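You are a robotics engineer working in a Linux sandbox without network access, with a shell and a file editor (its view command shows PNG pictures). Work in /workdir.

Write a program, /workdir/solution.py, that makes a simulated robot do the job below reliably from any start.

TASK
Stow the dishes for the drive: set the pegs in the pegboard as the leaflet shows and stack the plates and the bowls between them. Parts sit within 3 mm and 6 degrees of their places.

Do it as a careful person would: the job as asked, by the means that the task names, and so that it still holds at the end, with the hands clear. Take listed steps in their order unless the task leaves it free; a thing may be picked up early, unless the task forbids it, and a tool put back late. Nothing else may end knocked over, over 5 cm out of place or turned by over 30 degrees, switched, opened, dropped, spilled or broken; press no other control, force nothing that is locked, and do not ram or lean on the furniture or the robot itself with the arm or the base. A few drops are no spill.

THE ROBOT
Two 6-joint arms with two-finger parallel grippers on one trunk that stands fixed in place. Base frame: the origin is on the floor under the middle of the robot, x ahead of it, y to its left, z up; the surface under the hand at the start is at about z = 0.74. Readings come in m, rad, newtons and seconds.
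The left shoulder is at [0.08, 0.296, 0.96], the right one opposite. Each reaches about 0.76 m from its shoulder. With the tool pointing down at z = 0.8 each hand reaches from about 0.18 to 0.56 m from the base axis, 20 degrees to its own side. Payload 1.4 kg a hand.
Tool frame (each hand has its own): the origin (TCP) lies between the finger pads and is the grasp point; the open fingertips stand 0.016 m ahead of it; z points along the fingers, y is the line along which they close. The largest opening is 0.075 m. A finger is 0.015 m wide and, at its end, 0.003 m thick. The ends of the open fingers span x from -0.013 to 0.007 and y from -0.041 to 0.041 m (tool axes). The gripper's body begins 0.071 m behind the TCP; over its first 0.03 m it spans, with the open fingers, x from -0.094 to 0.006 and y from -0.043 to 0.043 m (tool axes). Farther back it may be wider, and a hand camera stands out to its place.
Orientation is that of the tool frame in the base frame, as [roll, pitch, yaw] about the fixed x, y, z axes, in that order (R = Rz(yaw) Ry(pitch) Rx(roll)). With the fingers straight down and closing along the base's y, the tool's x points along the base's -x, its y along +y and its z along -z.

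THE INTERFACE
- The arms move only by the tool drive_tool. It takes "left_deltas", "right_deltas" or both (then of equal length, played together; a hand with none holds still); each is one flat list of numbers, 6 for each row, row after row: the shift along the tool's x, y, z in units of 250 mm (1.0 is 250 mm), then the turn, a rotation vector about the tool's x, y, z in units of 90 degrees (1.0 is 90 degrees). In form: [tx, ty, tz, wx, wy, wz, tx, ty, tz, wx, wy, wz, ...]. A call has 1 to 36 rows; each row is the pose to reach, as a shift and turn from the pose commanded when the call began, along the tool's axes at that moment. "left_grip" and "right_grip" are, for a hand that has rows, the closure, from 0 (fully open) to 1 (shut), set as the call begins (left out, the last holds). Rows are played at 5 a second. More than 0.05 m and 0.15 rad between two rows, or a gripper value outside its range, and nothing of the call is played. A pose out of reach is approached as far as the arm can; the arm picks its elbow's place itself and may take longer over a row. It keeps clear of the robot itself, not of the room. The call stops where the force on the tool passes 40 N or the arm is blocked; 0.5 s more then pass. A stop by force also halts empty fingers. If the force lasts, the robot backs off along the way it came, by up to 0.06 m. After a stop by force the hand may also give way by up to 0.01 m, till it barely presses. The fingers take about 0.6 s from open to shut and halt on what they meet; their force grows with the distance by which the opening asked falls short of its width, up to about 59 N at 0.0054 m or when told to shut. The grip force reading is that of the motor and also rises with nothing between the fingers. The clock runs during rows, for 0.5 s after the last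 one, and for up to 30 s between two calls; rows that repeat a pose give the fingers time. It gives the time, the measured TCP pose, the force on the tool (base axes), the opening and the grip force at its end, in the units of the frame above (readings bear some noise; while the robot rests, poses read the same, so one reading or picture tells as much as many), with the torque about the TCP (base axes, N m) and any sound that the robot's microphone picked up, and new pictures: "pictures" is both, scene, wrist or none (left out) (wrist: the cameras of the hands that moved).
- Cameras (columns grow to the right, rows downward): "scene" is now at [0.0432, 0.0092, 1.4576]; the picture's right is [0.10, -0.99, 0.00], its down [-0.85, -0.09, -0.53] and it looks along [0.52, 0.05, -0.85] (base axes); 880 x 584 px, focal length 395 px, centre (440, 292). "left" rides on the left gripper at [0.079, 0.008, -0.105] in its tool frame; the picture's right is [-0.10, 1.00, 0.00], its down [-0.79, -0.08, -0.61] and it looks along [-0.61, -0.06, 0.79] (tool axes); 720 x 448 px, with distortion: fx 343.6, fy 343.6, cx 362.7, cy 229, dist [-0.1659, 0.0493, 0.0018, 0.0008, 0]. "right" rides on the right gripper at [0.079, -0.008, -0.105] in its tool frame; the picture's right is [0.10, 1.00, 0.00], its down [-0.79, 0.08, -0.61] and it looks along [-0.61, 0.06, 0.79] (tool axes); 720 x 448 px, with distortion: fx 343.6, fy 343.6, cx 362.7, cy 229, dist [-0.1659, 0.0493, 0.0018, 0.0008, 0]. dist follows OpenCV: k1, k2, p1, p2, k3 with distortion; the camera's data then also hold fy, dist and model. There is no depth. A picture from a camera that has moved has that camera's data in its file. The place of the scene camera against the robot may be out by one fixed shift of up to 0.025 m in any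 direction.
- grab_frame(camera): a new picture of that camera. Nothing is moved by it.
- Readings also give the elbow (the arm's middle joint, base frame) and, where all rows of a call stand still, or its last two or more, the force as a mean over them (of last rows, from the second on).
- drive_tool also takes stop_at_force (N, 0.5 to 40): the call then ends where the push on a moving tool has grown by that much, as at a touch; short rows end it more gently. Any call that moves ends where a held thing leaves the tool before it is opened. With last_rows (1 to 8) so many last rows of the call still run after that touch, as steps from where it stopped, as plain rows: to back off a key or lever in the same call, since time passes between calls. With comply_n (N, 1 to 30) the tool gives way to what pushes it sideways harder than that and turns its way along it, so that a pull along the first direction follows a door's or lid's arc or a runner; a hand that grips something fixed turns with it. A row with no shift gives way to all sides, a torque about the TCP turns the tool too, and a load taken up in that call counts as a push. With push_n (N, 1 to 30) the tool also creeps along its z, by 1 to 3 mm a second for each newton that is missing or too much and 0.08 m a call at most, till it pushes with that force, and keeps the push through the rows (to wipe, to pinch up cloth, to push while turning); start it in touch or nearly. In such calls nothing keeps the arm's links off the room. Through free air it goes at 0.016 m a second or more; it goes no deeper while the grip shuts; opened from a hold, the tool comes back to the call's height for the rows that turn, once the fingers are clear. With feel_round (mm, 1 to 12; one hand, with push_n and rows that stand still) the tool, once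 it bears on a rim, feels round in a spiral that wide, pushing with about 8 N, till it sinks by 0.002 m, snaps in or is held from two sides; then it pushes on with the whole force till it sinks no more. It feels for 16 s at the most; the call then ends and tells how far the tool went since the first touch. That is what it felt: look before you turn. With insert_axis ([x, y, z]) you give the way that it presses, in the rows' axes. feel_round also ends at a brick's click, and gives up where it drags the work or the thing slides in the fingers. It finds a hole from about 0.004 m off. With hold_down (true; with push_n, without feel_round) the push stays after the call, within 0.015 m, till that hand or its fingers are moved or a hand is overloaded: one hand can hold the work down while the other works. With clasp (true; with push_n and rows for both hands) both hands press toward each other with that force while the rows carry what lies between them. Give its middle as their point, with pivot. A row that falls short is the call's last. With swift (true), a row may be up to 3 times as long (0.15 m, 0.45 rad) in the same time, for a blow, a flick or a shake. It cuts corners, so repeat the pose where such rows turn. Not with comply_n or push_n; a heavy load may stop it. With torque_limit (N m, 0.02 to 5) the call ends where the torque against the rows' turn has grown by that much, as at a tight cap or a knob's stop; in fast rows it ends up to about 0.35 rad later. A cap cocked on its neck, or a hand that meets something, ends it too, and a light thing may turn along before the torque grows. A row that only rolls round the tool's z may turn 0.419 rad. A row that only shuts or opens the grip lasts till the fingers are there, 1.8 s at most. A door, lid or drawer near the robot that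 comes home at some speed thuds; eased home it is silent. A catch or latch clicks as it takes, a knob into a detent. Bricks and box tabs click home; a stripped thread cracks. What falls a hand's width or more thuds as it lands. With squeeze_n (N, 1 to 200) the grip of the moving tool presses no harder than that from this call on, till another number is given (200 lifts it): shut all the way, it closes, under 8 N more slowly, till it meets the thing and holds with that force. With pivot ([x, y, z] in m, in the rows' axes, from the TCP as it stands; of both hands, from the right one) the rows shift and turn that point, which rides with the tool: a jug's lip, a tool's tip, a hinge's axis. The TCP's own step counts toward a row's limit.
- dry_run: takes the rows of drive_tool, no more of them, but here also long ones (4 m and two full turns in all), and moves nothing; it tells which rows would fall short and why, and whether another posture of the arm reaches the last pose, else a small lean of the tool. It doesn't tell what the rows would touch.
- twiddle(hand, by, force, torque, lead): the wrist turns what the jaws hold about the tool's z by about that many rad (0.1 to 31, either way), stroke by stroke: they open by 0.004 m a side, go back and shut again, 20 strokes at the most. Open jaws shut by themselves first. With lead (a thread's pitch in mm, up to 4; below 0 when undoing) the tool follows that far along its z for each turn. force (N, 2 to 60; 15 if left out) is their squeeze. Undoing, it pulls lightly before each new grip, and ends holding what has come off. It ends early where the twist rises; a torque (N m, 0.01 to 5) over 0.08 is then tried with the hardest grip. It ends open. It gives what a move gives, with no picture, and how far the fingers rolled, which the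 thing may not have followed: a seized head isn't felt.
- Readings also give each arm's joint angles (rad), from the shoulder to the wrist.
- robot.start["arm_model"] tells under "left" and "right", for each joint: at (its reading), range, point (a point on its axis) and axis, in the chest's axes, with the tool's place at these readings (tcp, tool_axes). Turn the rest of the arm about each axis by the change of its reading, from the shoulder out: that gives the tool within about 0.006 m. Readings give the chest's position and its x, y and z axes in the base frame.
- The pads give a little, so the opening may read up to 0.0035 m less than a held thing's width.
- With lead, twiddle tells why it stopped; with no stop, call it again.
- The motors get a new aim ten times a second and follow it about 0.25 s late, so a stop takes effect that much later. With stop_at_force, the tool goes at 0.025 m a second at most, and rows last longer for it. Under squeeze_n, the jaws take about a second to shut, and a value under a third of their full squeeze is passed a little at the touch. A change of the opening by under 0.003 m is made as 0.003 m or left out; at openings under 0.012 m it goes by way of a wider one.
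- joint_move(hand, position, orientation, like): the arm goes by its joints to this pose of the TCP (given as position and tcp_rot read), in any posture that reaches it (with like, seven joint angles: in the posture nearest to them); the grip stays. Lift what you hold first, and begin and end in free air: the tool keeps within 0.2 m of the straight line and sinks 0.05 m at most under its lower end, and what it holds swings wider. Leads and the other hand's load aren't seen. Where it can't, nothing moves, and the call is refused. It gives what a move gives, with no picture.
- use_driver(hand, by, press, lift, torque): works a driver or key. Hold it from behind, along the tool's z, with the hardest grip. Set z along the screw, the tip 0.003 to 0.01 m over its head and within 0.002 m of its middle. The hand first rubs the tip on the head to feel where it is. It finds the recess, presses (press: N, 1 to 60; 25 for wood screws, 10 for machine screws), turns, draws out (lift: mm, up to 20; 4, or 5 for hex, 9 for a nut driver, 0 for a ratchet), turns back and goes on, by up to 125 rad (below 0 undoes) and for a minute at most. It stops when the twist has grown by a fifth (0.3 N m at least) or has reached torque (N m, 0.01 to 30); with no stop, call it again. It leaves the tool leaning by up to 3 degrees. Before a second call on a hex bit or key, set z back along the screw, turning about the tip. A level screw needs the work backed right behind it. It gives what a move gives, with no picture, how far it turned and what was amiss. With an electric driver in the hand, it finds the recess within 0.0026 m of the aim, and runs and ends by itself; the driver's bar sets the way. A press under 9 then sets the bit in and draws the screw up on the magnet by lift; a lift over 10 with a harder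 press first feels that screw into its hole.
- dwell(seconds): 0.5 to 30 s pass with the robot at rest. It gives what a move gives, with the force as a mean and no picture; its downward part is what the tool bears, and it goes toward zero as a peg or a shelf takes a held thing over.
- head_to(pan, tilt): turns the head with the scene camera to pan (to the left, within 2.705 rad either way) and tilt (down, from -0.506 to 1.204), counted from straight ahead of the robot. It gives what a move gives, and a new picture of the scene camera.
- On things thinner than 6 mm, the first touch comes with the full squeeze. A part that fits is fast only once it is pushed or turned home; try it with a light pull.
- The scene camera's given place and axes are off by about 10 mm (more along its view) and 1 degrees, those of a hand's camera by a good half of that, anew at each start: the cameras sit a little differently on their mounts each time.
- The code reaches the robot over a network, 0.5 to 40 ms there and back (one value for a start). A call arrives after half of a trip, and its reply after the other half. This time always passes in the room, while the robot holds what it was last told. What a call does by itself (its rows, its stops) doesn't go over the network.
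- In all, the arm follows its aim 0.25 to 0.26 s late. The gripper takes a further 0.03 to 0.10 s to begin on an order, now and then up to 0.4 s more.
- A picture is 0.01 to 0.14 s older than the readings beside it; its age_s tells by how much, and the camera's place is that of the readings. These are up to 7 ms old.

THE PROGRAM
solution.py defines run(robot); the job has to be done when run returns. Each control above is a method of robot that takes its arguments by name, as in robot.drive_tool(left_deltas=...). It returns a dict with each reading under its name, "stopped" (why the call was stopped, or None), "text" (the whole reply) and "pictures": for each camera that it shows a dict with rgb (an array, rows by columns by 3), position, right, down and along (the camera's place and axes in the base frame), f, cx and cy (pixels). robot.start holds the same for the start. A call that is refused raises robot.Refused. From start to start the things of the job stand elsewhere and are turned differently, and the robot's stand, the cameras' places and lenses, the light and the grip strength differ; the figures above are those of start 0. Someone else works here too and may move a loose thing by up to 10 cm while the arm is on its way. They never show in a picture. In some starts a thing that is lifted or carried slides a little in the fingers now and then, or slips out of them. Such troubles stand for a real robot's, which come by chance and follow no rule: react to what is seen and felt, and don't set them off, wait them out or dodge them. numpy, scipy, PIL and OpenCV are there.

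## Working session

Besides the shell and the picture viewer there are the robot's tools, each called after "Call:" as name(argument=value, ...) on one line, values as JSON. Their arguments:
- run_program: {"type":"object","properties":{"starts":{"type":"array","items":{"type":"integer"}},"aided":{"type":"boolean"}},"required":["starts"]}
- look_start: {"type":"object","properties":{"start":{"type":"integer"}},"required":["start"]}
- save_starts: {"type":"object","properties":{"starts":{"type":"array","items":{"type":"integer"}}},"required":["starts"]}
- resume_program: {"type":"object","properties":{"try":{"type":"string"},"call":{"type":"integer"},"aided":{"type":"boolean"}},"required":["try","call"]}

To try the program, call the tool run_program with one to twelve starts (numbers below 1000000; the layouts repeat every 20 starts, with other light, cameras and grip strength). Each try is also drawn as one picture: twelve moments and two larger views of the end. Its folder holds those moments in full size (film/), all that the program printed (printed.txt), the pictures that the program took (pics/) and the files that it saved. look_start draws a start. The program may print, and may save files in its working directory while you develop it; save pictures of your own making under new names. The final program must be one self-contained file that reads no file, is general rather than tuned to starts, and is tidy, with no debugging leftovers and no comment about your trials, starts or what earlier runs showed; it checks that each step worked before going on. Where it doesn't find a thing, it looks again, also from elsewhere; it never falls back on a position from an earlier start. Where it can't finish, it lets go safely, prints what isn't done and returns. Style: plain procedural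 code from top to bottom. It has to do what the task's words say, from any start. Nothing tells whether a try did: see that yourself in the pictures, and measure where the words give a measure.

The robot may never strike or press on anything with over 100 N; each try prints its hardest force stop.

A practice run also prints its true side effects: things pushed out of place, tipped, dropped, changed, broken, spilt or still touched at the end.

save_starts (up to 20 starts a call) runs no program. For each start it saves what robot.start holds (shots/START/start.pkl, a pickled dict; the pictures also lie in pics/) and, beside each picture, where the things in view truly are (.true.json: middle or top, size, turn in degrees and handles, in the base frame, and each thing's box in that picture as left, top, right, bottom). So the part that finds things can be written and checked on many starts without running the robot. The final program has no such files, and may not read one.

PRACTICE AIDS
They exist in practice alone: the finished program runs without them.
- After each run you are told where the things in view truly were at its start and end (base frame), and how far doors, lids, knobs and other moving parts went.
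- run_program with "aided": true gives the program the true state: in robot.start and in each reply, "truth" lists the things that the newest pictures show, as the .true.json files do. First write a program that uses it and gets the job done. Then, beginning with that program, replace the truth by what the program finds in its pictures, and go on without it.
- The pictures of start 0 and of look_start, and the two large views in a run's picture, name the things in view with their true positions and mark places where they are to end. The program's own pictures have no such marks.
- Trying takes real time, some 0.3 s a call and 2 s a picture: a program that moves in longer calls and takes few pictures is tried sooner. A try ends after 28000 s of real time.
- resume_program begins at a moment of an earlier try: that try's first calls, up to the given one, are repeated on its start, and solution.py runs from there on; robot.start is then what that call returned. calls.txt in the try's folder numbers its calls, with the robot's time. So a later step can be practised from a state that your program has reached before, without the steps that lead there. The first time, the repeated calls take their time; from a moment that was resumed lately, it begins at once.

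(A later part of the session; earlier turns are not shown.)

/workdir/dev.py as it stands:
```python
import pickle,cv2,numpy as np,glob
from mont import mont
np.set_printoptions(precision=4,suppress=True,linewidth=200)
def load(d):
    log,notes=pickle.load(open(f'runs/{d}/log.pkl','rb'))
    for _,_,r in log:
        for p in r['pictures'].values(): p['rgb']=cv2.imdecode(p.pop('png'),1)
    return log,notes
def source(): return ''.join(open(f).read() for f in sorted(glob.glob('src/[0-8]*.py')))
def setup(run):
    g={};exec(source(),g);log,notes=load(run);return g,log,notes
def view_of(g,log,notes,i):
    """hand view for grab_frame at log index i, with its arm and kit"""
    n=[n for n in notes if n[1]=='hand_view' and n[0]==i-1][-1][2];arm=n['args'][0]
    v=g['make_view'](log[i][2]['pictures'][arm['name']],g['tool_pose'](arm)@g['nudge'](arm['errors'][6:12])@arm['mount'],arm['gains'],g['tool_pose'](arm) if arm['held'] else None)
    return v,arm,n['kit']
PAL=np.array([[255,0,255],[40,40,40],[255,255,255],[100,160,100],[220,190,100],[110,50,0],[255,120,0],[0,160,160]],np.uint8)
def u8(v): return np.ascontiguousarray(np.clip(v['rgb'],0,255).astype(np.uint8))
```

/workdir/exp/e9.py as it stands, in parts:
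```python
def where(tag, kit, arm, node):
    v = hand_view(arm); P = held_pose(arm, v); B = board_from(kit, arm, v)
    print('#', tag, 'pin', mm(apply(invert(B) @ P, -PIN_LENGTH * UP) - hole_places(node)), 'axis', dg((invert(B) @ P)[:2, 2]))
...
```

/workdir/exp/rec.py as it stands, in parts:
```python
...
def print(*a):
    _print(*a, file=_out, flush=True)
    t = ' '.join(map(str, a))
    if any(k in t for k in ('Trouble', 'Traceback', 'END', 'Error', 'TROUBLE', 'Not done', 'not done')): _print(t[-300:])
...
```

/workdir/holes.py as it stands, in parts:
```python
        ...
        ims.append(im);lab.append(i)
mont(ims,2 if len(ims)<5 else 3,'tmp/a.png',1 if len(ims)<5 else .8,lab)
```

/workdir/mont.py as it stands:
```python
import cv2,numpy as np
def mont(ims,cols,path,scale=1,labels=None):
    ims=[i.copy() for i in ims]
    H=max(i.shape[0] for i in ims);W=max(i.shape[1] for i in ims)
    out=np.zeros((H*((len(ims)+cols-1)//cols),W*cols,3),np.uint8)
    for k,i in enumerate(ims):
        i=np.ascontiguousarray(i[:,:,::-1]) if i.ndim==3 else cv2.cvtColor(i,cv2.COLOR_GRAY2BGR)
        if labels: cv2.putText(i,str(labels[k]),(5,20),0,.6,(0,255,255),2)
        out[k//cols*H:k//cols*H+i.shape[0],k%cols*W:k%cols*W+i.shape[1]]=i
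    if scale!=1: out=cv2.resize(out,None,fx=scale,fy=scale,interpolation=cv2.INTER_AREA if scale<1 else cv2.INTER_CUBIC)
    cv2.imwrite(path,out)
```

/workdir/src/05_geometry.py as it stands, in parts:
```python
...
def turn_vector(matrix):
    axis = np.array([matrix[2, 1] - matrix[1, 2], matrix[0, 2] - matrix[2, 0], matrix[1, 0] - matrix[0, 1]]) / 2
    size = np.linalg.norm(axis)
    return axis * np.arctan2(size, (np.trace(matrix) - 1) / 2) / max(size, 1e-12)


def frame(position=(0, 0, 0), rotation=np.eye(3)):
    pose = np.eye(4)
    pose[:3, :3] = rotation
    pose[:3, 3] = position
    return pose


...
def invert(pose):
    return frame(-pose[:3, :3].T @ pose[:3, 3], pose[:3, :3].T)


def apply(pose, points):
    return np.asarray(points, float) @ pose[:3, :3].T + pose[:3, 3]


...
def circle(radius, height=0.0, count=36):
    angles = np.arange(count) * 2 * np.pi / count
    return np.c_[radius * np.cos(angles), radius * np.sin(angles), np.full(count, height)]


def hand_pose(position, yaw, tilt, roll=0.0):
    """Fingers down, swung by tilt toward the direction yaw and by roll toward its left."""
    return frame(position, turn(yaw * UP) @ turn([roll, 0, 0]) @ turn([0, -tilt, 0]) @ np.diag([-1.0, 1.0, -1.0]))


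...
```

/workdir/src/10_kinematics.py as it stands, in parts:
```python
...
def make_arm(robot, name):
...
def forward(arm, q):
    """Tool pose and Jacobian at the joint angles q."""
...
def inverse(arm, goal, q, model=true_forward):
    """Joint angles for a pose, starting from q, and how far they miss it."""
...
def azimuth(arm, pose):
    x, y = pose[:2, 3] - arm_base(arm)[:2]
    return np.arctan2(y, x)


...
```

```bash
cd /workdir && cat exp/trace.py; cat exp/rec.py; cat tr.sh calls.py; ls runs/019_start9; tail -40 runs/019_start9/trace.txt | cut -c1-220
```

```text
# ---- tracing
def mm(x): return np.round(1000 * np.asarray(x, float), 1).tolist()
def dg(x): return np.round(np.degrees(np.asarray(x, float)), 1).tolist()
def snap(x):
    if isinstance(x, dict): return {k: snap(v) for k, v in x.items() if k not in ('robot', 'rgb', 'classes', 'balls')}
    if isinstance(x, (list, tuple)): return [snap(v) for v in x]
    return x
def wrap(name, say=None, before=None, keep=False):
    f = globals()[name]
    def g(*a, **k):
        if before: print(REC.n, name, before(*a, **k))
        if keep: note(name, args=snap(a), kit=snap(KIT.get('kit')), arms=snap(KIT.get('arms')))
        r = f(*a, **k)
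        if say: print(REC.n, '  ', name, say(r, *a, **k))
        return r
    globals()[name] = g
KIT = {'arms': []}
wrap('make_arm', say=lambda r, *a: KIT['arms'].append(r))
wrap('first_look', before=lambda kit: KIT.update(kit=kit), say=lambda r, kit: (mm(kit['board'][:3, 3]), dg(heading(kit['board'])), kit['gains']))
wrap('survey', say=lambda r, kit: [(t['kind'][0], mm(t['pose'][:2, 3])) for t in kit['loose']], keep=True)
wrap('refit_arm', say=lambda r, arm, v: (len(arm['sightings']), mm(r)))
wrap('calibrate', say=lambda r, kit, arm: (arm['name'], mm(arm['errors']), arm['gains']))
wrap('transfer', before=lambda kit, arms, kind: '======== %s t=%.0f real=%.0f' % (kind, REC.clock, _time.time() - REC.t0), keep=True)
wrap('plan', say=lambda w, *a: (w['arm']['name'], round(float(w['cost']), 1), mm(w['take'][:3, 3]), mm(w['put'][:3, 3]), dg(np.arcsin((w['put'] @ invert(w['grip']['hold']))[2, 0]))))
wrap('hand_view', say=None, keep=True)
wrap('find_board', say=lambda r, v, b, *a: (int(r[1]), None if r[0] is None else (mm(pose_error(r[0], b)[:3]), dg(pose_error(r[0], b)[3:]))))
wrap('track_board', say=lambda r, v, b: (mm(pose_error(r, b)[:3]), dg(pose_error(r, b)[3:])))
wrap('recover', before=lambda *a: '', keep=True)
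wrap('sight', say=lambda r, kit, arm, seat: ('thing', mm((invert(r[1]) @ r[0])[:3, 3]), 'axis', dg((invert(r[1]) @ r[0])[:2, 2]), 'hold', mm(arm['held']['hold'][:3, 3]), AG[0]))
wrap('find_upright', say=lambda r, v, kind, m, reach: [mm(p[:3, 3] - m) for p in r[:2]] if reach[0] < .2 else len(r))
0 and wrap('held_pose', say=lambda r, arm, v: (mm(arm['held']['hold'][:3, 3]), 'axis', dg(r[:2, 2]), 'at', mm(r[:3, 3]), AG[0]))
AG = [0]
_fb = fit_body
def fit_body(v, kind, start, prior, *a):
    r = _fb(v, kind, start, prior, *a); AG[0] = round(float(r[1]), 2) if kind != 'board' and sys._getframe(2).f_code.co_name != '<genexpr>' else AG[0]
    if sys._getframe(1).f_code.co_name == 'check_place': print(REC.n, '   CHECK', mm((invert(prior) @ r[0])[:3, 3]), dg((invert(prior) @ r[0])[:2, 2]), AG[0])
    return r
import sys
def resid(arm, point, target):
    p, J = point_jacobian(arm, point); d = target - p
    return mm((d - J[:, 1] * d[2] / J[2, 1])[:2]), mm(d[2])
wrap('settle', before=lambda arm, point, target, *a, **k: resid(arm, point, target), say=lambda r, arm, point, target, *a, **k: resid(arm, point, target))
wrap('lower', say=lambda r, arm, point, h, **k: (mm(h), 'off', mm(r - h), mm(point_jacobian(arm, point)[0])))
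wrap('set_fingers', say=lambda r, arm, o: (mm(arm['opening']), REC.last[arm['name'] + '_gripper_force']))
wrap('let_go', before=lambda arm, *a: mm((tool_pose(arm) @ arm['held']['hold'])[:3, 3]), keep=True)
for _n in ('take', 'set_peg', 'stack_dish'): wrap(_n, keep=True)
main = run


# ---- development harness
import pickle, traceback, time as _time
np.set_printoptions(precision=4, suppress=True, linewidth=200)
NOTES = []
_out = open('trace.txt', 'w'); _print = print
def print(*a):
    _print(*a, file=_out, flush=True)
    t = ' '.join(map(str, a))
    if any(k in t for k in ('Trouble', 'Traceback', 'END', 'Error', 'TROUBLE', 'Not done', 'not done')): _print(t[-300:])
class Rec:
    def __init__(s, robot):
        s.r = robot; s.start = robot.start; s.Refused = robot.Refused; s.log = []; s.keep('start', {}, robot.start); s.n = 0; s.clock = 0; s.t0 = _time.time()
    def keep(s, name, kw, r):
        r = dict(r); r['pictures'] = {c: {k: v for k, v in p.items() if k != 'rgb'} | {'png': cv2.imencode('.png', np.asarray(p['rgb']), [cv2.IMWRITE_PNG_COMPRESSION, 1])[1]} for c, p in r.get('pictures', {}).items()}
        s.log.append((name, kw, r))
    def __getattr__(s, name):
        def f(**kw):
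            t = _time.time(); r = getattr(s.r, name)(**kw); r['real'] = _time.time() - t; s.keep(name, kw, r); s.n += 1; s.last = r; s.clock = r.get('time_s', s.clock)
            if r.get('stopped') or 'sound' in r.get('text', '') or 'heard' in r.get('text', ''): print(s.n, '!!', r.get('stopped'), [l for l in r['text'].split(chr(10)) if 'sound' in l or 'heard' in l])
            return r
        return f
def note(tag, **kw):
    NOTES.append((len(REC.log) - 1, tag, pickle.loads(pickle.dumps(kw))))
def bare(arm): return {k: v for k, v in arm.items() if k != 'robot'}
def truth(r, name): return [t for t in r['truth'] if t['name'] == name]
def run(robot):
    global REC
    REC = Rec(robot)
    try:
        main(REC)
    except Exception:
        print(traceback.format_exc()[-400:])
    finally:
        print('END t=%.0f real=%.0f' % (REC.clock, _time.time() - REC.t0)); pickle.dump((REC.log, NOTES), open('log.pkl', 'wb'))
#!/bin/bash
# tr.sh RUN from to
awk -v a=${2:-0} -v b=${3:-99999} '$1+0>=a && $1+0<=b' runs/$1/trace.txt | grep -v "find_board" | awk -v k="$5" '!($2=="CHECK" && k=="n")' | sed 's/, /,/g; s/  */ /g' | cut -c1-${4:-140}
import sys
from dev import *
g,log,notes=setup(sys.argv[1]);h=sys.argv[2]
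for i in range(int(sys.argv[3]),int(sys.argv[4])+1):
    n,kw,r=log[i]
    if n!='drive_tool':print(i,n);continue
    d=np.array(kw.get(h+'_deltas',[0]*6)).reshape(-1,6)
    print(i,len(d),'last',np.round(d[-1,:3]*250,1),np.round(d[-1,3:]*90,1),kw.get(h+'_grip'),'p',r[h+'_position'],'F',r[h+'_force'],'q',r[h+'_joint angles'],r[h+'_gripper_width'],r['time_s'],(r['stopped'] or '')[:30])
calls.txt
film
film.png
log.pkl
pics
printed.txt
solution.py
trace.txt
52    find_upright 6
52    find_upright 2
52    find_upright 3
52    survey [('s', [320.3, 55.9]), ('s', [331.7, -103.6]), ('s', [314.4, 136.6]), ('t', [334.7, -143.7]), ('t', [317.8, 96.2]), ('t', [326.1, -23.7]), ('t', [328.8, -63.7]), ('p', [338.9, 289.0]), ('p', [540.1, 281.2]),
52 transfer ======== short t=88 real=148
52    plan ('left', 3.2, [314.4, 136.6, 756.1], [564.7, 2.6, 754.0], -40.0)
55    find_upright [[-1.2, 0.0, -0.7], [-1.4, 0.0, -0.6]]
Trouble: the left arm was held up (out of reach)
56 recover 
58    find_board (31, ([-0.0, -0.0, 0.0], [0.0, -0.0, -0.0]))
58    find_upright 4
58    find_upright 6
58    find_upright 2
58    find_upright 3
58    survey [('s', [331.7, -103.5]), ('s', [314.4, 136.6]), ('s', [320.3, 55.9]), ('t', [334.7, -143.7]), ('t', [317.8, 96.2]), ('t', [326.1, -23.7]), ('t', [328.7, -63.7]), ('p', [338.9, 289.0]), ('p', [540.1, 281.2]),
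58 transfer ======== short t=98 real=163
58    plan ('left', 3.2, [314.4, 136.6, 756.1], [564.7, 2.6, 754.0], -40.0)
61    find_upright [[-0.9, -0.1, -1.2], [-0.8, -0.2, 1.3]]
Trouble: the left arm was held up (out of reach)
62 recover 
64    find_board (31, ([-0.0, -0.0, 0.0], [0.0, -0.0, -0.0]))
64    find_upright 6
64    find_upright 7
64    find_upright 2
64    find_upright 3
64    survey [('s', [314.4, 136.6]), ('s', [320.3, 55.9]), ('s', [331.7, -103.5]), ('t', [334.7, -143.7]), ('t', [317.8, 96.2]), ('t', [326.2, -23.7]), ('t', [328.7, -63.7]), ('p', [338.9, 289.0]), ('p', [540.1, 281.2]),
64 transfer ======== short t=109 real=177
64    plan ('left', 3.2, [314.4, 136.6, 756.1], [564.7, 2.6, 754.0], -40.0)
Trouble: the left arm was held up (out of reach)
ile "solution.py", line 298, in move
    drive(arm, path, **options)
    ~~~~~^^^^^^^^^^^^^^^^^^^^^^
  File "solution.py", line 271, in drive
    play(arm, aims, rest, opening)
    ~~~~^^^^^^^^^^^^^^^^^^^^^^^^^^
  File "solution.py", line 251, in play
    raise Trouble(f"the {name} arm was held up ({reply['stopped'] or 'out of reach'})")
<run_path>.Trouble: the left arm was held up (out of reach)

END t=115 real=183
```

```bash
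cd /workdir && tail -30 runs/019_start18/trace.txt | cut -c1-220; tail -12 runs/019_start18/calls.txt | cut -c1-400; cat dev.py | head -60
```

```text
37    find_upright 7
37    find_upright 2
37    find_upright 3
37    survey [('s', [250.2, 318.7]), ('s', [257.4, 238.7]), ('s', [260.5, 199.0]), ('s', [271.5, 78.9]), ('t', [267.7, 119.5]), ('t', [274.6, 39.4]), ('t', [253.8, 279.1]), ('t', [264.2, 159.4]), ('p', [503.0, 496.0]), (
37 transfer ======== short t=73 real=106
37    plan ('left', 6.6, [250.2, 318.7, 756.0], [493.4, 325.4, 754.0], -30.0)
40    find_upright [[-2.1, 1.3, -0.3]]
Trouble: the left arm was held up (out of reach)
41 recover 
43    find_board (32, ([-0.0, -0.0, 0.0], [-0.0, 0.0, 0.0]))
43    find_upright 7
43    find_upright 7
43    find_upright 2
43    find_upright 3
43    survey [('s', [250.1, 318.7]), ('s', [257.4, 238.6]), ('s', [260.5, 199.0]), ('s', [271.5, 78.9]), ('t', [267.8, 119.5]), ('t', [274.7, 39.4]), ('t', [264.2, 159.3]), ('t', [253.8, 279.0]), ('p', [503.1, 496.0]), (
43 transfer ======== short t=86 real=130
43    plan ('left', 6.6, [250.1, 318.7, 756.0], [493.4, 325.4, 754.0], -30.0)
46    find_upright [[-1.9, 2.4, -0.5]]
Trouble: the left arm was held up (out of reach)
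ile "solution.py", line 298, in move
    drive(arm, path, **options)
    ~~~~~^^^^^^^^^^^^^^^^^^^^^^
  File "solution.py", line 271, in drive
    play(arm, aims, rest, opening)
    ~~~~^^^^^^^^^^^^^^^^^^^^^^^^^^
  File "solution.py", line 251, in play
    raise Trouble(f"the {name} arm was held up ({reply['stopped'] or 'out of reach'})")
<run_path>.Trouble: the left arm was held up (out of reach)

END t=95 real=140
36 73.0 s drive_tool
37 73.1 s grab_frame
38 78.2 s drive_tool
39 80.4 s drive_tool
40 80.4 s grab_frame
41 81.8 s drive_tool
42 86.2 s drive_tool
43 86.2 s grab_frame
44 91.3 s drive_tool
45 93.3 s drive_tool
46 93.3 s grab_frame
47 94.9 s drive_tool
import pickle,cv2,numpy as np,glob
from mont import mont
np.set_printoptions(precision=4,suppress=True,linewidth=200)
def load(d):
    log,notes=pickle.load(open(f'runs/{d}/log.pkl','rb'))
    for _,_,r in log:
        for p in r['pictures'].values(): p['rgb']=cv2.imdecode(p.pop('png'),1)
    return log,notes
def source(): return ''.join(open(f).read() for f in sorted(glob.glob('src/[0-8]*.py')))
def setup(run):
    g={};exec(source(),g);log,notes=load(run);return g,log,notes
def view_of(g,log,notes,i):
    """hand view for grab_frame at log index i, with its arm and kit"""
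    n=[n for n in notes if n[1]=='hand_view' and n[0]==i-1][-1][2];arm=n['args'][0]
    v=g['make_view'](log[i][2]['pictures'][arm['name']],g['tool_pose'](arm)@g['nudge'](arm['errors'][6:12])@arm['mount'],arm['gains'],g['tool_pose'](arm) if arm['held'] else None)
    return v,arm,n['kit']
PAL=np.array([[255,0,255],[40,40,40],[255,255,255],[100,160,100],[220,190,100],[110,50,0],[255,120,0],[0,160,160]],np.uint8)
def u8(v): return np.ascontiguousarray(np.clip(v['rgb'],0,255).astype(np.uint8))
```

```bash
cd /workdir && cat > oor.py <<'E'
import sys
from dev import *
for run in sys.argv[1:]:
    g,log,notes=setup(run)
    for i,(n,kw,r) in enumerate(log):
        if 'out of reach' in r.get('text',''):
            print(run,i,n,{k:len(v)//6 if hasattr(v,'__len__') else v for k,v in kw.items()})
            print([l for l in r['text'].split('\n') if 'reach' in l], r['left_joint angles'], r['left_position'], r['left_tcp_rot'])
print(log[0][2]['arm_model']['left']['range'])
E
python3 oor.py 019_start9 019_start18
```

```text
019_start9 50 drive_tool {'left_deltas': 6}
["left hand out of reach, approached as far as the arm can: row 3 (row 3: the arm would meet the robot's body; short by 0.003 m and 0.0 rad)"] [0.766, -0.031, 0.0, 2.573, -0.042, 1.969, 0.463] [0.3147, 0.1195, 0.8438] [3.126, 0.74, 2.965]
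019_start9 56 drive_tool {'left_deltas': 11}
["left hand out of reach, approached as far as the arm can: row 1 (row 1: the arm would meet the robot's body; short by 0.007 m and 0.052 rad)"] [0.764, -0.017, 0.0, 2.574, -0.086, 1.969, 0.511] [0.3195, 0.1128, 0.8442] [-3.087, 0.761, 3.049]
019_start9 62 drive_tool {'left_deltas': 11}
["left hand out of reach, approached as far as the arm can: row 2 (row 2: the arm would meet the robot's body; short by 0.006 m and 0.0 rad)"] [0.757, -0.019, 0.0, 2.581, -0.094, 1.969, 0.461] [0.3206, 0.1169, 0.8433] [-3.133, 0.766, 2.99]
019_start9 66 drive_tool {'left_deltas': 7}
["left hand out of reach, approached as far as the arm can: row 4 (row 4: the arm would meet the robot's body; short by 0.004 m and 0.0 rad)"] [0.789, -0.037, 0.0, 2.566, -0.045, 1.963, 0.499] [0.3127, 0.1083, 0.8479] [-3.105, 0.75, 3.0]
019_start18 29 drive_tool {'left_deltas': 10}
["left hand out of reach, approached as far as the arm can: row 4 (row 4: the arm would meet the robot's body; short by 0.007 m and 0.0 rad)"] [-0.382, -0.251, 0.0, 2.744, 0.457, 1.065, -1.087] [0.2407, 0.3224, 0.8191] [-3.08, 0.536, 2.403]
019_start18 35 drive_tool {'left_deltas': 10}
["left hand out of reach, approached as far as the arm can: row 4 (row 4: the arm would meet the robot's body; short by 0.006 m and 0.0 rad)"] [-0.38, -0.265, 0.0, 2.749, 0.466, 1.066, -1.094] [0.2389, 0.3221, 0.82] [-3.087, 0.534, 2.393]
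019_start18 41 drive_tool {'left_deltas': 10}
["left hand out of reach, approached as far as the arm can: row 4 (row 4: the arm would meet the robot's body; short by 0.007 m and 0.0 rad)"] [-0.377, -0.279, 0.0, 2.756, 0.463, 1.065, -1.084] [0.2383, 0.3205, 0.8204] [-3.089, 0.539, 2.397]
019_start18 47 drive_tool {'left_deltas': 11}
["left hand out of reach, approached as far as the arm can: row 4 (row 4: the arm would meet the robot's body; short by 0.008 m and 0.017 rad)"] [-0.386, -0.257, 0.0, 2.754, 0.463, 1.066, -1.101] [0.2364, 0.322, 0.8174] [-3.079, 0.531, 2.396]
[[-2.58309, 3.01942], [-1.53589, 2.05949], [0.0, 0.0], [0.03491, 3.05433], [-1.53589, 1.53589], [0.03491, 3.10669], [-2.05949, 2.05949]]
```

View /workdir/runs/019_start18/film.png

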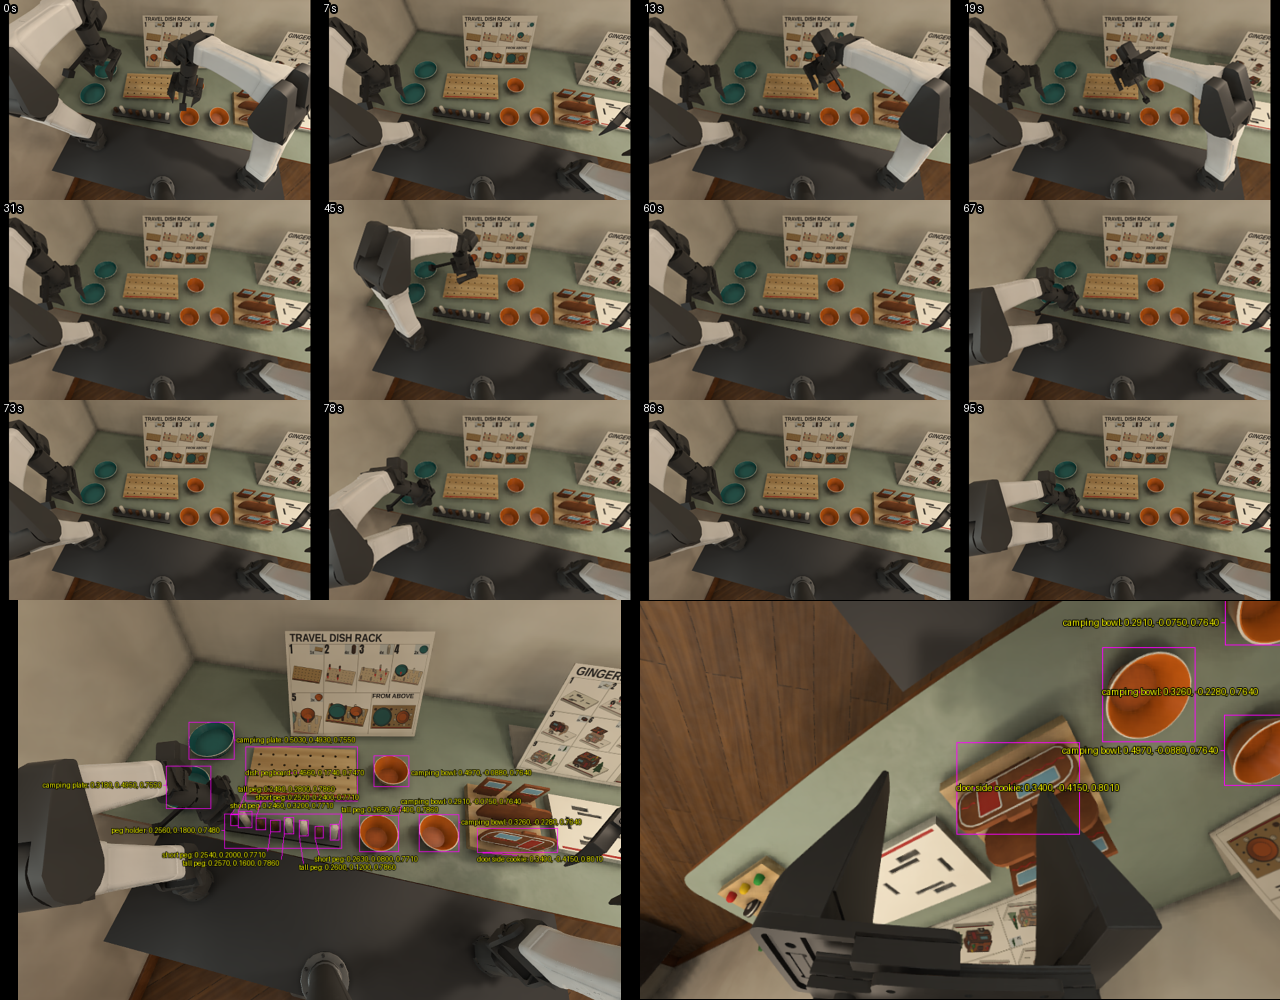

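```bash
cd /workdir && cat mk.sh && cat > exp/body.py <<'E'

def main(robot):
    import json, re
    arm = make_arm(robot, "left")
    rng = np.random.default_rng(int(robot.start['left_position'][0] * 1e4))
    origin = invert(forward(arm, arm['q'])[0])
    out = []
    while len(out) < 260:
        p = np.array([rng.uniform(0.2, 0.36), rng.uniform(0.0, 0.55), rng.uniform(0.77, 0.95)])
        pose = hand_pose(p, azimuth(arm, frame(p)) + rng.uniform(-0.9, 0.9), rng.uniform(0, 0.95), rng.choice([0, 0, 0.44, -0.44]))
        cam = apply(pose, [0.087, 0, -0.117])
        if cam[0] > 0.22 or cam[0] < 0.12: continue
        q, miss = inverse(arm, pose, np.array([azimuth(arm, pose), 0, 2.4, 0.4, 1.57, 0]), forward)
        if miss > 0.001: continue
        row = origin @ pose
        r = robot.r.dry_run(left_deltas=np.r_[row[:3, 3] / 0.25, turn_vector(row[:3, :3]) / (np.pi / 2)].tolist())
        out.append((pose.tolist(), q.tolist(), r['text'][:400]))
    json.dump(out, open('body.json', 'w'))
    print('END', out[0][2])
E
./mk.sh exp/body.py
```

```text
#!/bin/bash
cd /workdir; cat src/[0-8]*.py exp/trace.py "$@" exp/rec.py > solution.py; python3 -c "import ast;ast.parse(open('solution.py').read())"; python3 -m pyflakes solution.py 2>/dev/null | head
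```

Call:
run_program(starts=[0,1,2], aided=true)

```text
start 0: the program ran to its end; ended at 3 s after 260 calls; force stops 0; side effects: none; picture: runs/020_start0/film.png
truly, at the start (base frame, m): dish pegboard middle [0.53, 0.131, 0.747], turned -89.0 degrees; short peg middle [0.362, 0.232, 0.771], turned -88.0 degrees; short peg middle [0.365, 0.153, 0.771], turned -88.0 degrees; short peg middle [0.366, 0.113, 0.771], turned -88.0 degrees; short peg middle [0.371, -0.007, 0.771], turned -88.0 degrees; tall peg middle [0.363, 0.192, 0.786], turned -88.0 degrees; tall peg middle [0.368, 0.073, 0.786], turned -88.0 degrees; tall peg middle [0.37, 0.033, 0.786], turned -88.0 degrees; tall peg middle [0.373, -0.047, 0.786], turned -88.0 degrees; camping plate middle [0.411, 0.399, 0.755], turned -100.0 degrees; camping plate middle [0.584, 0.402, 0.755], turned -91.0 degrees; camping bowl middle [0.385, -0.168, 0.764], turned -89.0 degrees; camping bowl middle [0.542, -0.254, 0.764], turned -100.0 degrees; camping bowl middle [0.589, -0.129, 0.764], turned -94.0 degrees; door side cookie middle [0.44, -0.465, 0.801], turned -90.0 degrees; window side cookie middle [0.515, -0.465, 0.801], turned 90.0 degrees
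truly, at the end (base frame, m): dish pegboard middle [0.53, 0.131, 0.747], turned -89.0 degrees; short peg middle [0.362, 0.232, 0.771], turned -88.0 degrees; short peg middle [0.365, 0.153, 0.771], turned -88.0 degrees; short peg middle [0.366, 0.113, 0.771], turned -88.0 degrees; short peg middle [0.371, -0.007, 0.771], turned -88.0 degrees; tall peg middle [0.363, 0.192, 0.786], turned -88.0 degrees; tall peg middle [0.368, 0.073, 0.786], turned -88.0 degrees; tall peg middle [0.37, 0.033, 0.786], turned -88.0 degrees; tall peg middle [0.373, -0.047, 0.786], turned -88.0 degrees; camping plate middle [0.411, 0.399, 0.755], turned -100.0 degrees; camping plate middle [0.584, 0.402, 0.755], turned -91.0 degrees; camping bowl middle [0.385, -0.168, 0.764], turned -89.0 degrees; camping bowl middle [0.542, -0.254, 0.764], turned -100.0 degrees; camping bowl middle [0.589, -0.129, 0.764], turned -94.0 degrees; door side cookie middle [0.44, -0.465, 0.801], turned -90.0 degrees; window side cookie middle [0.515, -0.465, 0.801], turned 90.0 degrees
END every row is in reach
END t=0 real=41

start 1: the program ran to its end; ended at 5 s after 260 calls; force stops 0; side effects: none; picture: runs/020_start1/film.png
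truly, at the start (base frame, m): dish pegboard middle [0.552, -0.03, 0.747], turned -91.0 degrees; short peg middle [0.386, 0.086, 0.771], turned -98.0 degrees; short peg middle [0.375, 0.007, 0.771], turned -98.0 degrees; short peg middle [0.37, -0.033, 0.771], turned -98.0 degrees; short peg middle [0.354, -0.152, 0.771], turned -98.0 degrees; tall peg middle [0.381, 0.046, 0.786], turned -98.0 degrees; tall peg middle [0.365, -0.073, 0.786], turned -98.0 degrees; tall peg middle [0.36, -0.112, 0.786], turned -98.0 degrees; tall peg middle [0.349, -0.192, 0.786], turned -98.0 degrees; camping plate middle [0.404, 0.231, 0.755], turned -89.0 degrees; camping plate middle [0.596, 0.268, 0.755], turned -78.0 degrees; camping bowl middle [0.376, -0.312, 0.764], turned -87.0 degrees; camping bowl middle [0.578, -0.414, 0.764], turned -80.0 degrees; camping bowl middle [0.519, -0.28, 0.764], turned -93.0 degrees; peg holder middle [0.367, -0.053, 0.748], turned -98.0 degrees
truly, at the end (base frame, m): dish pegboard middle [0.552, -0.03, 0.747], turned -91.0 degrees; short peg middle [0.386, 0.086, 0.771], turned -98.0 degrees; short peg middle [0.375, 0.007, 0.771], turned -98.0 degrees; short peg middle [0.37, -0.033, 0.771], turned -98.0 degrees; short peg middle [0.354, -0.152, 0.771], turned -98.0 degrees; tall peg middle [0.381, 0.046, 0.786], turned -98.0 degrees; tall peg middle [0.365, -0.073, 0.786], turned -98.0 degrees; tall peg middle [0.36, -0.112, 0.786], turned -98.0 degrees; tall peg middle [0.349, -0.192, 0.786], turned -98.0 degrees; camping plate middle [0.404, 0.231, 0.755], turned -89.0 degrees; camping plate middle [0.596, 0.268, 0.755], turned -78.0 degrees; camping bowl middle [0.376, -0.312, 0.764], turned -87.0 degrees; camping bowl middle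 [0.578, -0.414, 0.764], turned -80.0 degrees; camping bowl middle [0.519, -0.28, 0.764], turned -93.0 degrees; peg holder middle [0.367, -0.053, 0.748], turned -98.0 degrees
END every row is in reach
END t=0 real=44

start 2: the program ran to its end; ended at 7 s after 260 calls; force stops 0; side effects: none; picture: runs/020_start2/film.png
truly, at the start (base frame, m): dish pegboard middle [0.501, 0.124, 0.747], turned -93.0 degrees; short peg middle [0.359, 0.263, 0.771], turned -91.0 degrees; short peg middle [0.358, 0.183, 0.771], turned -91.0 degrees; short peg middle [0.357, 0.143, 0.771], turned -91.0 degrees; short peg middle [0.354, 0.023, 0.771], turned -91.0 degrees; tall peg middle [0.358, 0.223, 0.786], turned -91.0 degrees; tall peg middle [0.356, 0.103, 0.786], turned -91.0 degrees; tall peg middle [0.355, 0.063, 0.786], turned -91.0 degrees; tall peg middle [0.353, -0.017, 0.786], turned -91.0 degrees; camping plate middle [0.347, 0.437, 0.755], turned -82.0 degrees; camping plate middle [0.547, 0.438, 0.755], turned 20.0 degrees; camping bowl middle [0.342, -0.127, 0.764], turned -89.0 degrees; camping bowl middle [0.418, -0.272, 0.764], turned -80.0 degrees; camping bowl middle [0.487, -0.114, 0.764], turned -90.0 degrees; door side cookie middle [0.39, -0.465, 0.801], turned -90.0 degrees; window side cookie middle [0.465, -0.465, 0.801], turned 90.0 degrees
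truly, at the end (base frame, m): dish pegboard middle [0.501, 0.124, 0.747], turned -93.0 degrees; short peg middle [0.359, 0.263, 0.771], turned -91.0 degrees; short peg middle [0.358, 0.183, 0.771], turned -91.0 degrees; short peg middle [0.357, 0.143, 0.771], turned -91.0 degrees; short peg middle [0.354, 0.023, 0.771], turned -91.0 degrees; tall peg middle [0.358, 0.223, 0.786], turned -91.0 degrees; tall peg middle [0.356, 0.103, 0.786], turned -91.0 degrees; tall peg middle [0.355, 0.063, 0.786], turned -91.0 degrees; tall peg middle [0.353, -0.017, 0.786], turned -91.0 degrees; camping plate middle [0.347, 0.437, 0.755], turned -82.0 degrees; camping plate middle [0.547, 0.438, 0.755], turned 20.0 degrees; camping bowl middle [0.342, -0.127, 0.764], turned -89.0 degrees; camping bowl middle [0.418, -0.272, 0.764], turned -80.0 degrees; camping bowl middle [0.487, -0.114, 0.764], turned -90.0 degrees; door side cookie middle [0.39, -0.465, 0.801], turned -90.0 degrees; window side cookie middle [0.465, -0.465, 0.801], turned 90.0 degrees
END every row is in reach
END t=0 real=42
```

```bash
cd /workdir && cat > body.py <<'E'
import json,re,numpy as np,collections,cv2
from dev import *
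D=sum([json.load(open(f'runs/020_start{i}/body.json')) for i in range(3)],[])
print(collections.Counter(re.sub(r'[\d.]+','#',t)[:110] for _,_,t in D))
g={};exec(source(),g)
P=np.array([p for p,_,_ in D]);bad=np.array(['body' in t for _,_,t in D]);oth=np.array(['every row' not in t for _,_,t in D])&~bad
cam=np.array([g['apply'](p,[0.087,0,-0.117]) for p in P])
im=np.full((900,1400,3),255,np.uint8)
for c,b,o in zip(cam,bad,oth):
    col=(0,0,255) if b else (255,0,0) if o else (0,160,0)
    cv2.circle(im,(int((c[0]-0.11)*5000)+20,int(880-(c[2]-0.78)*2800)),3,col,-1)
    if 0.85<c[2]<0.93: cv2.circle(im,(int((c[0]-0.11)*5000)+720,int(880-(c[1]-0.0)*1500)),3,col,-1)
for x in np.arange(0.12,0.23,0.02):
    for o in (20,720): cv2.putText(im,'%.2f'%x,(int((x-0.11)*5000)+o,20),0,.5,(0,0,0))
for z in np.arange(0.8,1.1,0.02): cv2.putText(im,'%.2f'%z,(0,int(880-(z-0.78)*2800)),0,.5,(0,0,0))
for y in np.arange(0.0,0.6,0.05): cv2.putText(im,'%.2f'%y,(680,int(880-y*1500)),0,.5,(0,0,0))
cv2.imwrite('tmp/a.png',im)
E
python3 body.py
```

```text
Counter({'every row is in reach': 672, "left hand would fall short: row # (row #: the arm would meet the robot's body; short by # m and # rad; no clea": 90, "left hand would fall short: row # (row #: the arm would meet the robot's body; short by # m and # rad; another": 18})
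```

View /workdir/tmp/a.png

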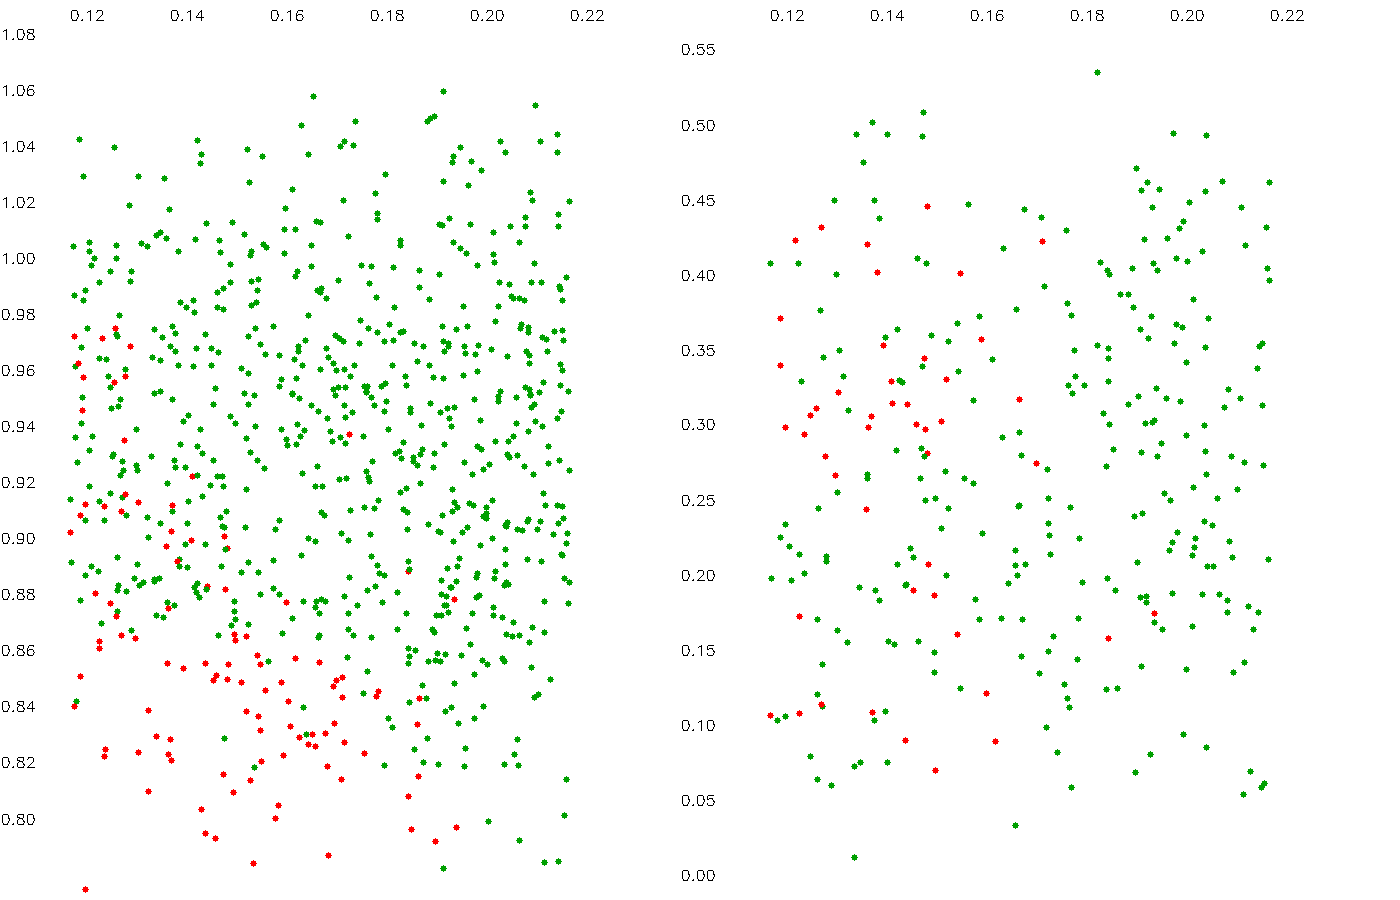

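```bash
cd /workdir && cat > body2.py <<'E'
exec(open('body.py').read().split('im=')[0])
from scipy.optimize import minimize
log,notes=load('019_start18');m=log[0][2]['arm_model']['left'];print(np.array(m['point']),log[0][2]['chest position'])
balls=g['hand_points'](0.075)
pts=np.einsum('nij,kj->nki',P[:,:3,:3],balls[:,:3])+P[:,None,:3,3]
def gap(x):
    X,Z,R,Z2=x[:4]
    dx=pts[...,0]-X;dz=pts[...,2]-Z
    d=np.hypot(np.maximum(dx,0),np.maximum(dz,0))+np.minimum(np.maximum(dx,dz),0)
    dr=np.hypot(pts[...,0]-0.06,pts[...,1]-0.296)-R;dz=pts[...,2]-Z2
    d2=np.hypot(np.maximum(dr,0),np.maximum(dz,0))+np.minimum(np.maximum(dr,dz),0)
    return (np.minimum(d,d2)-balls[:,3]).min(1)
def loss(x): return np.mean(np.minimum(np.logaddexp(0,gap(x)*np.where(bad,1,-1)/0.003),6))
best=min((minimize(loss,[X,Z,.05,.97],method='Nelder-Mead') for X in (.12,.16) for Z in (.82,.86,.9)),key=lambda r:r.fun);print(best.x,best.fun)
G=gap(best.x);Q=np.array([q for _,q,_ in D])
print('wrong',((G>0)&bad).sum(),((G<0)&~bad).sum())
for i in np.nonzero((G>0.003)&bad)[0]: print(round(G[i],3),cam[i].round(3),P[i][:3,3].round(3),Q[i].round(2),re.search(r'short by [^;]*',D[i][2])[0])
E
python3 body2.py
```

```text
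Counter({'every row is in reach': 672, "left hand would fall short: row # (row #: the arm would meet the robot's body; short by # m and # rad; no clea": 90, "left hand would fall short: row # (row #: the arm would meet the robot's body; short by # m and # rad; another": 18})
[[ 0.06    0.3    -0.0409]
 [ 0.0799  0.3015  0.    ]
 [ 0.0799  0.3015  0.    ]
 [ 0.0832  0.3018  0.264 ]
 [ 0.3327  0.3214  0.2951]
 [ 0.3725  0.3246  0.2213]
 [ 0.3332  0.3219  0.1858]] [0.0001, 0.0, 0.9599]
[0.1593 0.8446 0.0564 0.9637] 0.13144165302208233
wrong 18 19
0.007 [0.19  0.353 0.845] [0.273 0.471 0.821] [-0.56 -0.13  2.83 -0.28  1.84  0.3 ] short by 0.019 m and 0.07 rad
0.003 [0.197 0.265 0.799] [0.21  0.12  0.792] [ 0.36  0.25  2.66  0.05  0.63 -0.8 ] short by 0.008 m and 0.035 rad
0.012 [0.13  0.117 0.912] [0.217 0.011 0.862] [1.32 0.11 2.31 0.23 2.08 0.01] short by 0.004 m and 0.017 rad
0.007 [0.145 0.318 0.924] [0.24  0.428 0.921] [-0.41 -0.89  2.78  0.39  1.92  0.28] short by 0.089 m and 0.314 rad
0.014 [0.125 0.426 0.882] [0.238 0.367 0.812] [-0.48 -0.22  2.74  0.36  1.22 -0.92] short by 0.128 m and 0.227 rad
0.01 [0.193 0.16  0.794] [0.272 0.038 0.788] [ 0.84  0.3   2.76 -0.8   1.45 -0.1 ] short by 0.049 m and 0.262 rad
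0.005 [0.152 0.284 0.898] [0.201 0.15  0.867] [ 1.02 -0.88  2.96  0.26  1.7  -0.51] short by 0.01 m and 0.087 rad
0.007 [0.142 0.405 0.894] [0.209 0.531 0.865] [-1.26 -0.28  2.75 -0.06  1.18  0.23] short by 0.2 m and 0.663 rad
0.004 [0.151 0.301 0.884] [0.244 0.206 0.822] [ 0.78 -0.39  2.92  0.05  1.85 -0.42] short by 0.015 m and 0.087 rad
0.005 [0.188 0.376 0.798] [0.327 0.422 0.798] [-0.77  0.28  2.88 -0.86  0.95  0.06] short by 0.086 m and 0.244 rad
0.003 [0.197 0.178 0.88 ] [0.222 0.059 0.799] [ 0.96  0.21  2.38  0.23  1.44 -0.38] short by 0.018 m and 0.087 rad
```

```bash
cd /workdir && cat > body3.py <<'E'
exec(open('body.py').read().split('im=')[0])
from scipy.optimize import minimize
def gap(x,P=P):
    X,Z,R,Z2=x[:4]
    b=np.array([[x[4],0,x[5],0.03],[x[6],x[7],x[8],x[9]],[x[6],-x[7],x[8],x[9]]])
    pts=np.einsum('nij,kj->nki',P[:,:3,:3],b[:,:3])+P[:,None,:3,3]
    dx=pts[...,0]-X;dz=pts[...,2]-Z
    d=np.hypot(np.maximum(dx,0),np.maximum(dz,0))+np.minimum(np.maximum(dx,dz),0)
    dr=np.hypot(pts[...,0]-0.06,pts[...,1]-0.3)-R;dz=pts[...,2]-Z2
    d2=np.hypot(np.maximum(dr,0),np.maximum(dz,0))+np.minimum(np.maximum(dr,dz),0)
    return (np.minimum(d,d2)-b[:,3]).min(1)
def loss(x): return np.mean(np.minimum(np.logaddexp(0,gap(x)*np.where(bad,1,-1)/0.003),5))
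rng=np.random.default_rng(0)
rs=[minimize(loss,np.array([.16,.84,.05,.96,.087,-.117,-.04,.04,-.12,.04])+rng.normal(0,.02,10),method='Powell',options=dict(xtol=1e-3,ftol=1e-3)) for _ in range(30)]
rs.sort(key=lambda r:r.fun)
for r in rs[:4]: print(r.x.round(3),r.fun)
G=gap(rs[0].x);Q=np.array([q for _,q,_ in D])
print('wrong',((G>0)&bad).sum(),((G<0)&~bad).sum())
for i in np.nonzero((G>0.003)&bad)[0]: print(round(G[i],3),cam[i].round(3),P[i][:3,3].round(3),Q[i].round(2),re.search(r'short by [^;]*',D[i][2])[0])
for run,i in (('019_start9',50),('019_start9',56),('019_start18',29)):
    log,notes=load(run);r=log[i][2];ro,pi,ya=r['left_tcp_rot'];T=g['turn'];p=g['frame'](r['left_position'],T([0,0,ya])@T([0,pi,0])@T([ro,0,0]));print(gap(rs[0].x,p[None]),g['apply'](p,[0.087,0,-0.117]))
E
python3 body3.py
```

```text
Counter({'every row is in reach': 672, "left hand would fall short: row # (row #: the arm would meet the robot's body; short by # m and # rad; no clea": 90, "left hand would fall short: row # (row #: the arm would meet the robot's body; short by # m and # rad; another": 18})
[ 0.148  0.843  0.049  0.967  0.086 -0.125  0.003 -0.025 -0.053  0.049] 0.11410331984479835
[ 0.149  0.844  0.05   0.968  0.084 -0.124 -0.026  0.024 -0.046  0.06 ] 0.11655309887205444
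[ 0.149  0.845  0.051  0.968  0.083 -0.125 -0.025  0.01  -0.048  0.07 ] 0.11663872227269813
[ 0.149  0.845  0.051  0.968  0.084 -0.125 -0.017  0.053 -0.04   0.034] 0.11782773222086255
wrong 15 15
0.01 [0.19  0.353 0.845] [0.273 0.471 0.821] [-0.56 -0.13  2.83 -0.28  1.84  0.3 ] short by 0.019 m and 0.07 rad
0.003 [0.13  0.117 0.912] [0.217 0.011 0.862] [1.32 0.11 2.31 0.23 2.08 0.01] short by 0.004 m and 0.017 rad
0.003 [0.145 0.318 0.924] [0.24  0.428 0.921] [-0.41 -0.89  2.78  0.39  1.92  0.28] short by 0.089 m and 0.314 rad
0.01 [0.125 0.426 0.882] [0.238 0.367 0.812] [-0.48 -0.22  2.74  0.36  1.22 -0.92] short by 0.128 m and 0.227 rad
0.012 [0.193 0.16  0.794] [0.272 0.038 0.788] [ 0.84  0.3   2.76 -0.8   1.45 -0.1 ] short by 0.049 m and 0.262 rad
0.004 [0.188 0.376 0.798] [0.327 0.422 0.798] [-0.77  0.28  2.88 -0.86  0.95  0.06] short by 0.086 m and 0.244 rad
0.004 [0.123 0.244 0.959] [0.215 0.204 0.854] [ 0.11 -0.17  2.58  0.63  1.14  0.24] short by 0.009 m and 0.017 rad
[0.0112] [0.1735 0.1428 0.8715]
[0.0108] [0.1771 0.1324 0.8688]
[0.0097] [0.1461 0.4182 0.8751]
```

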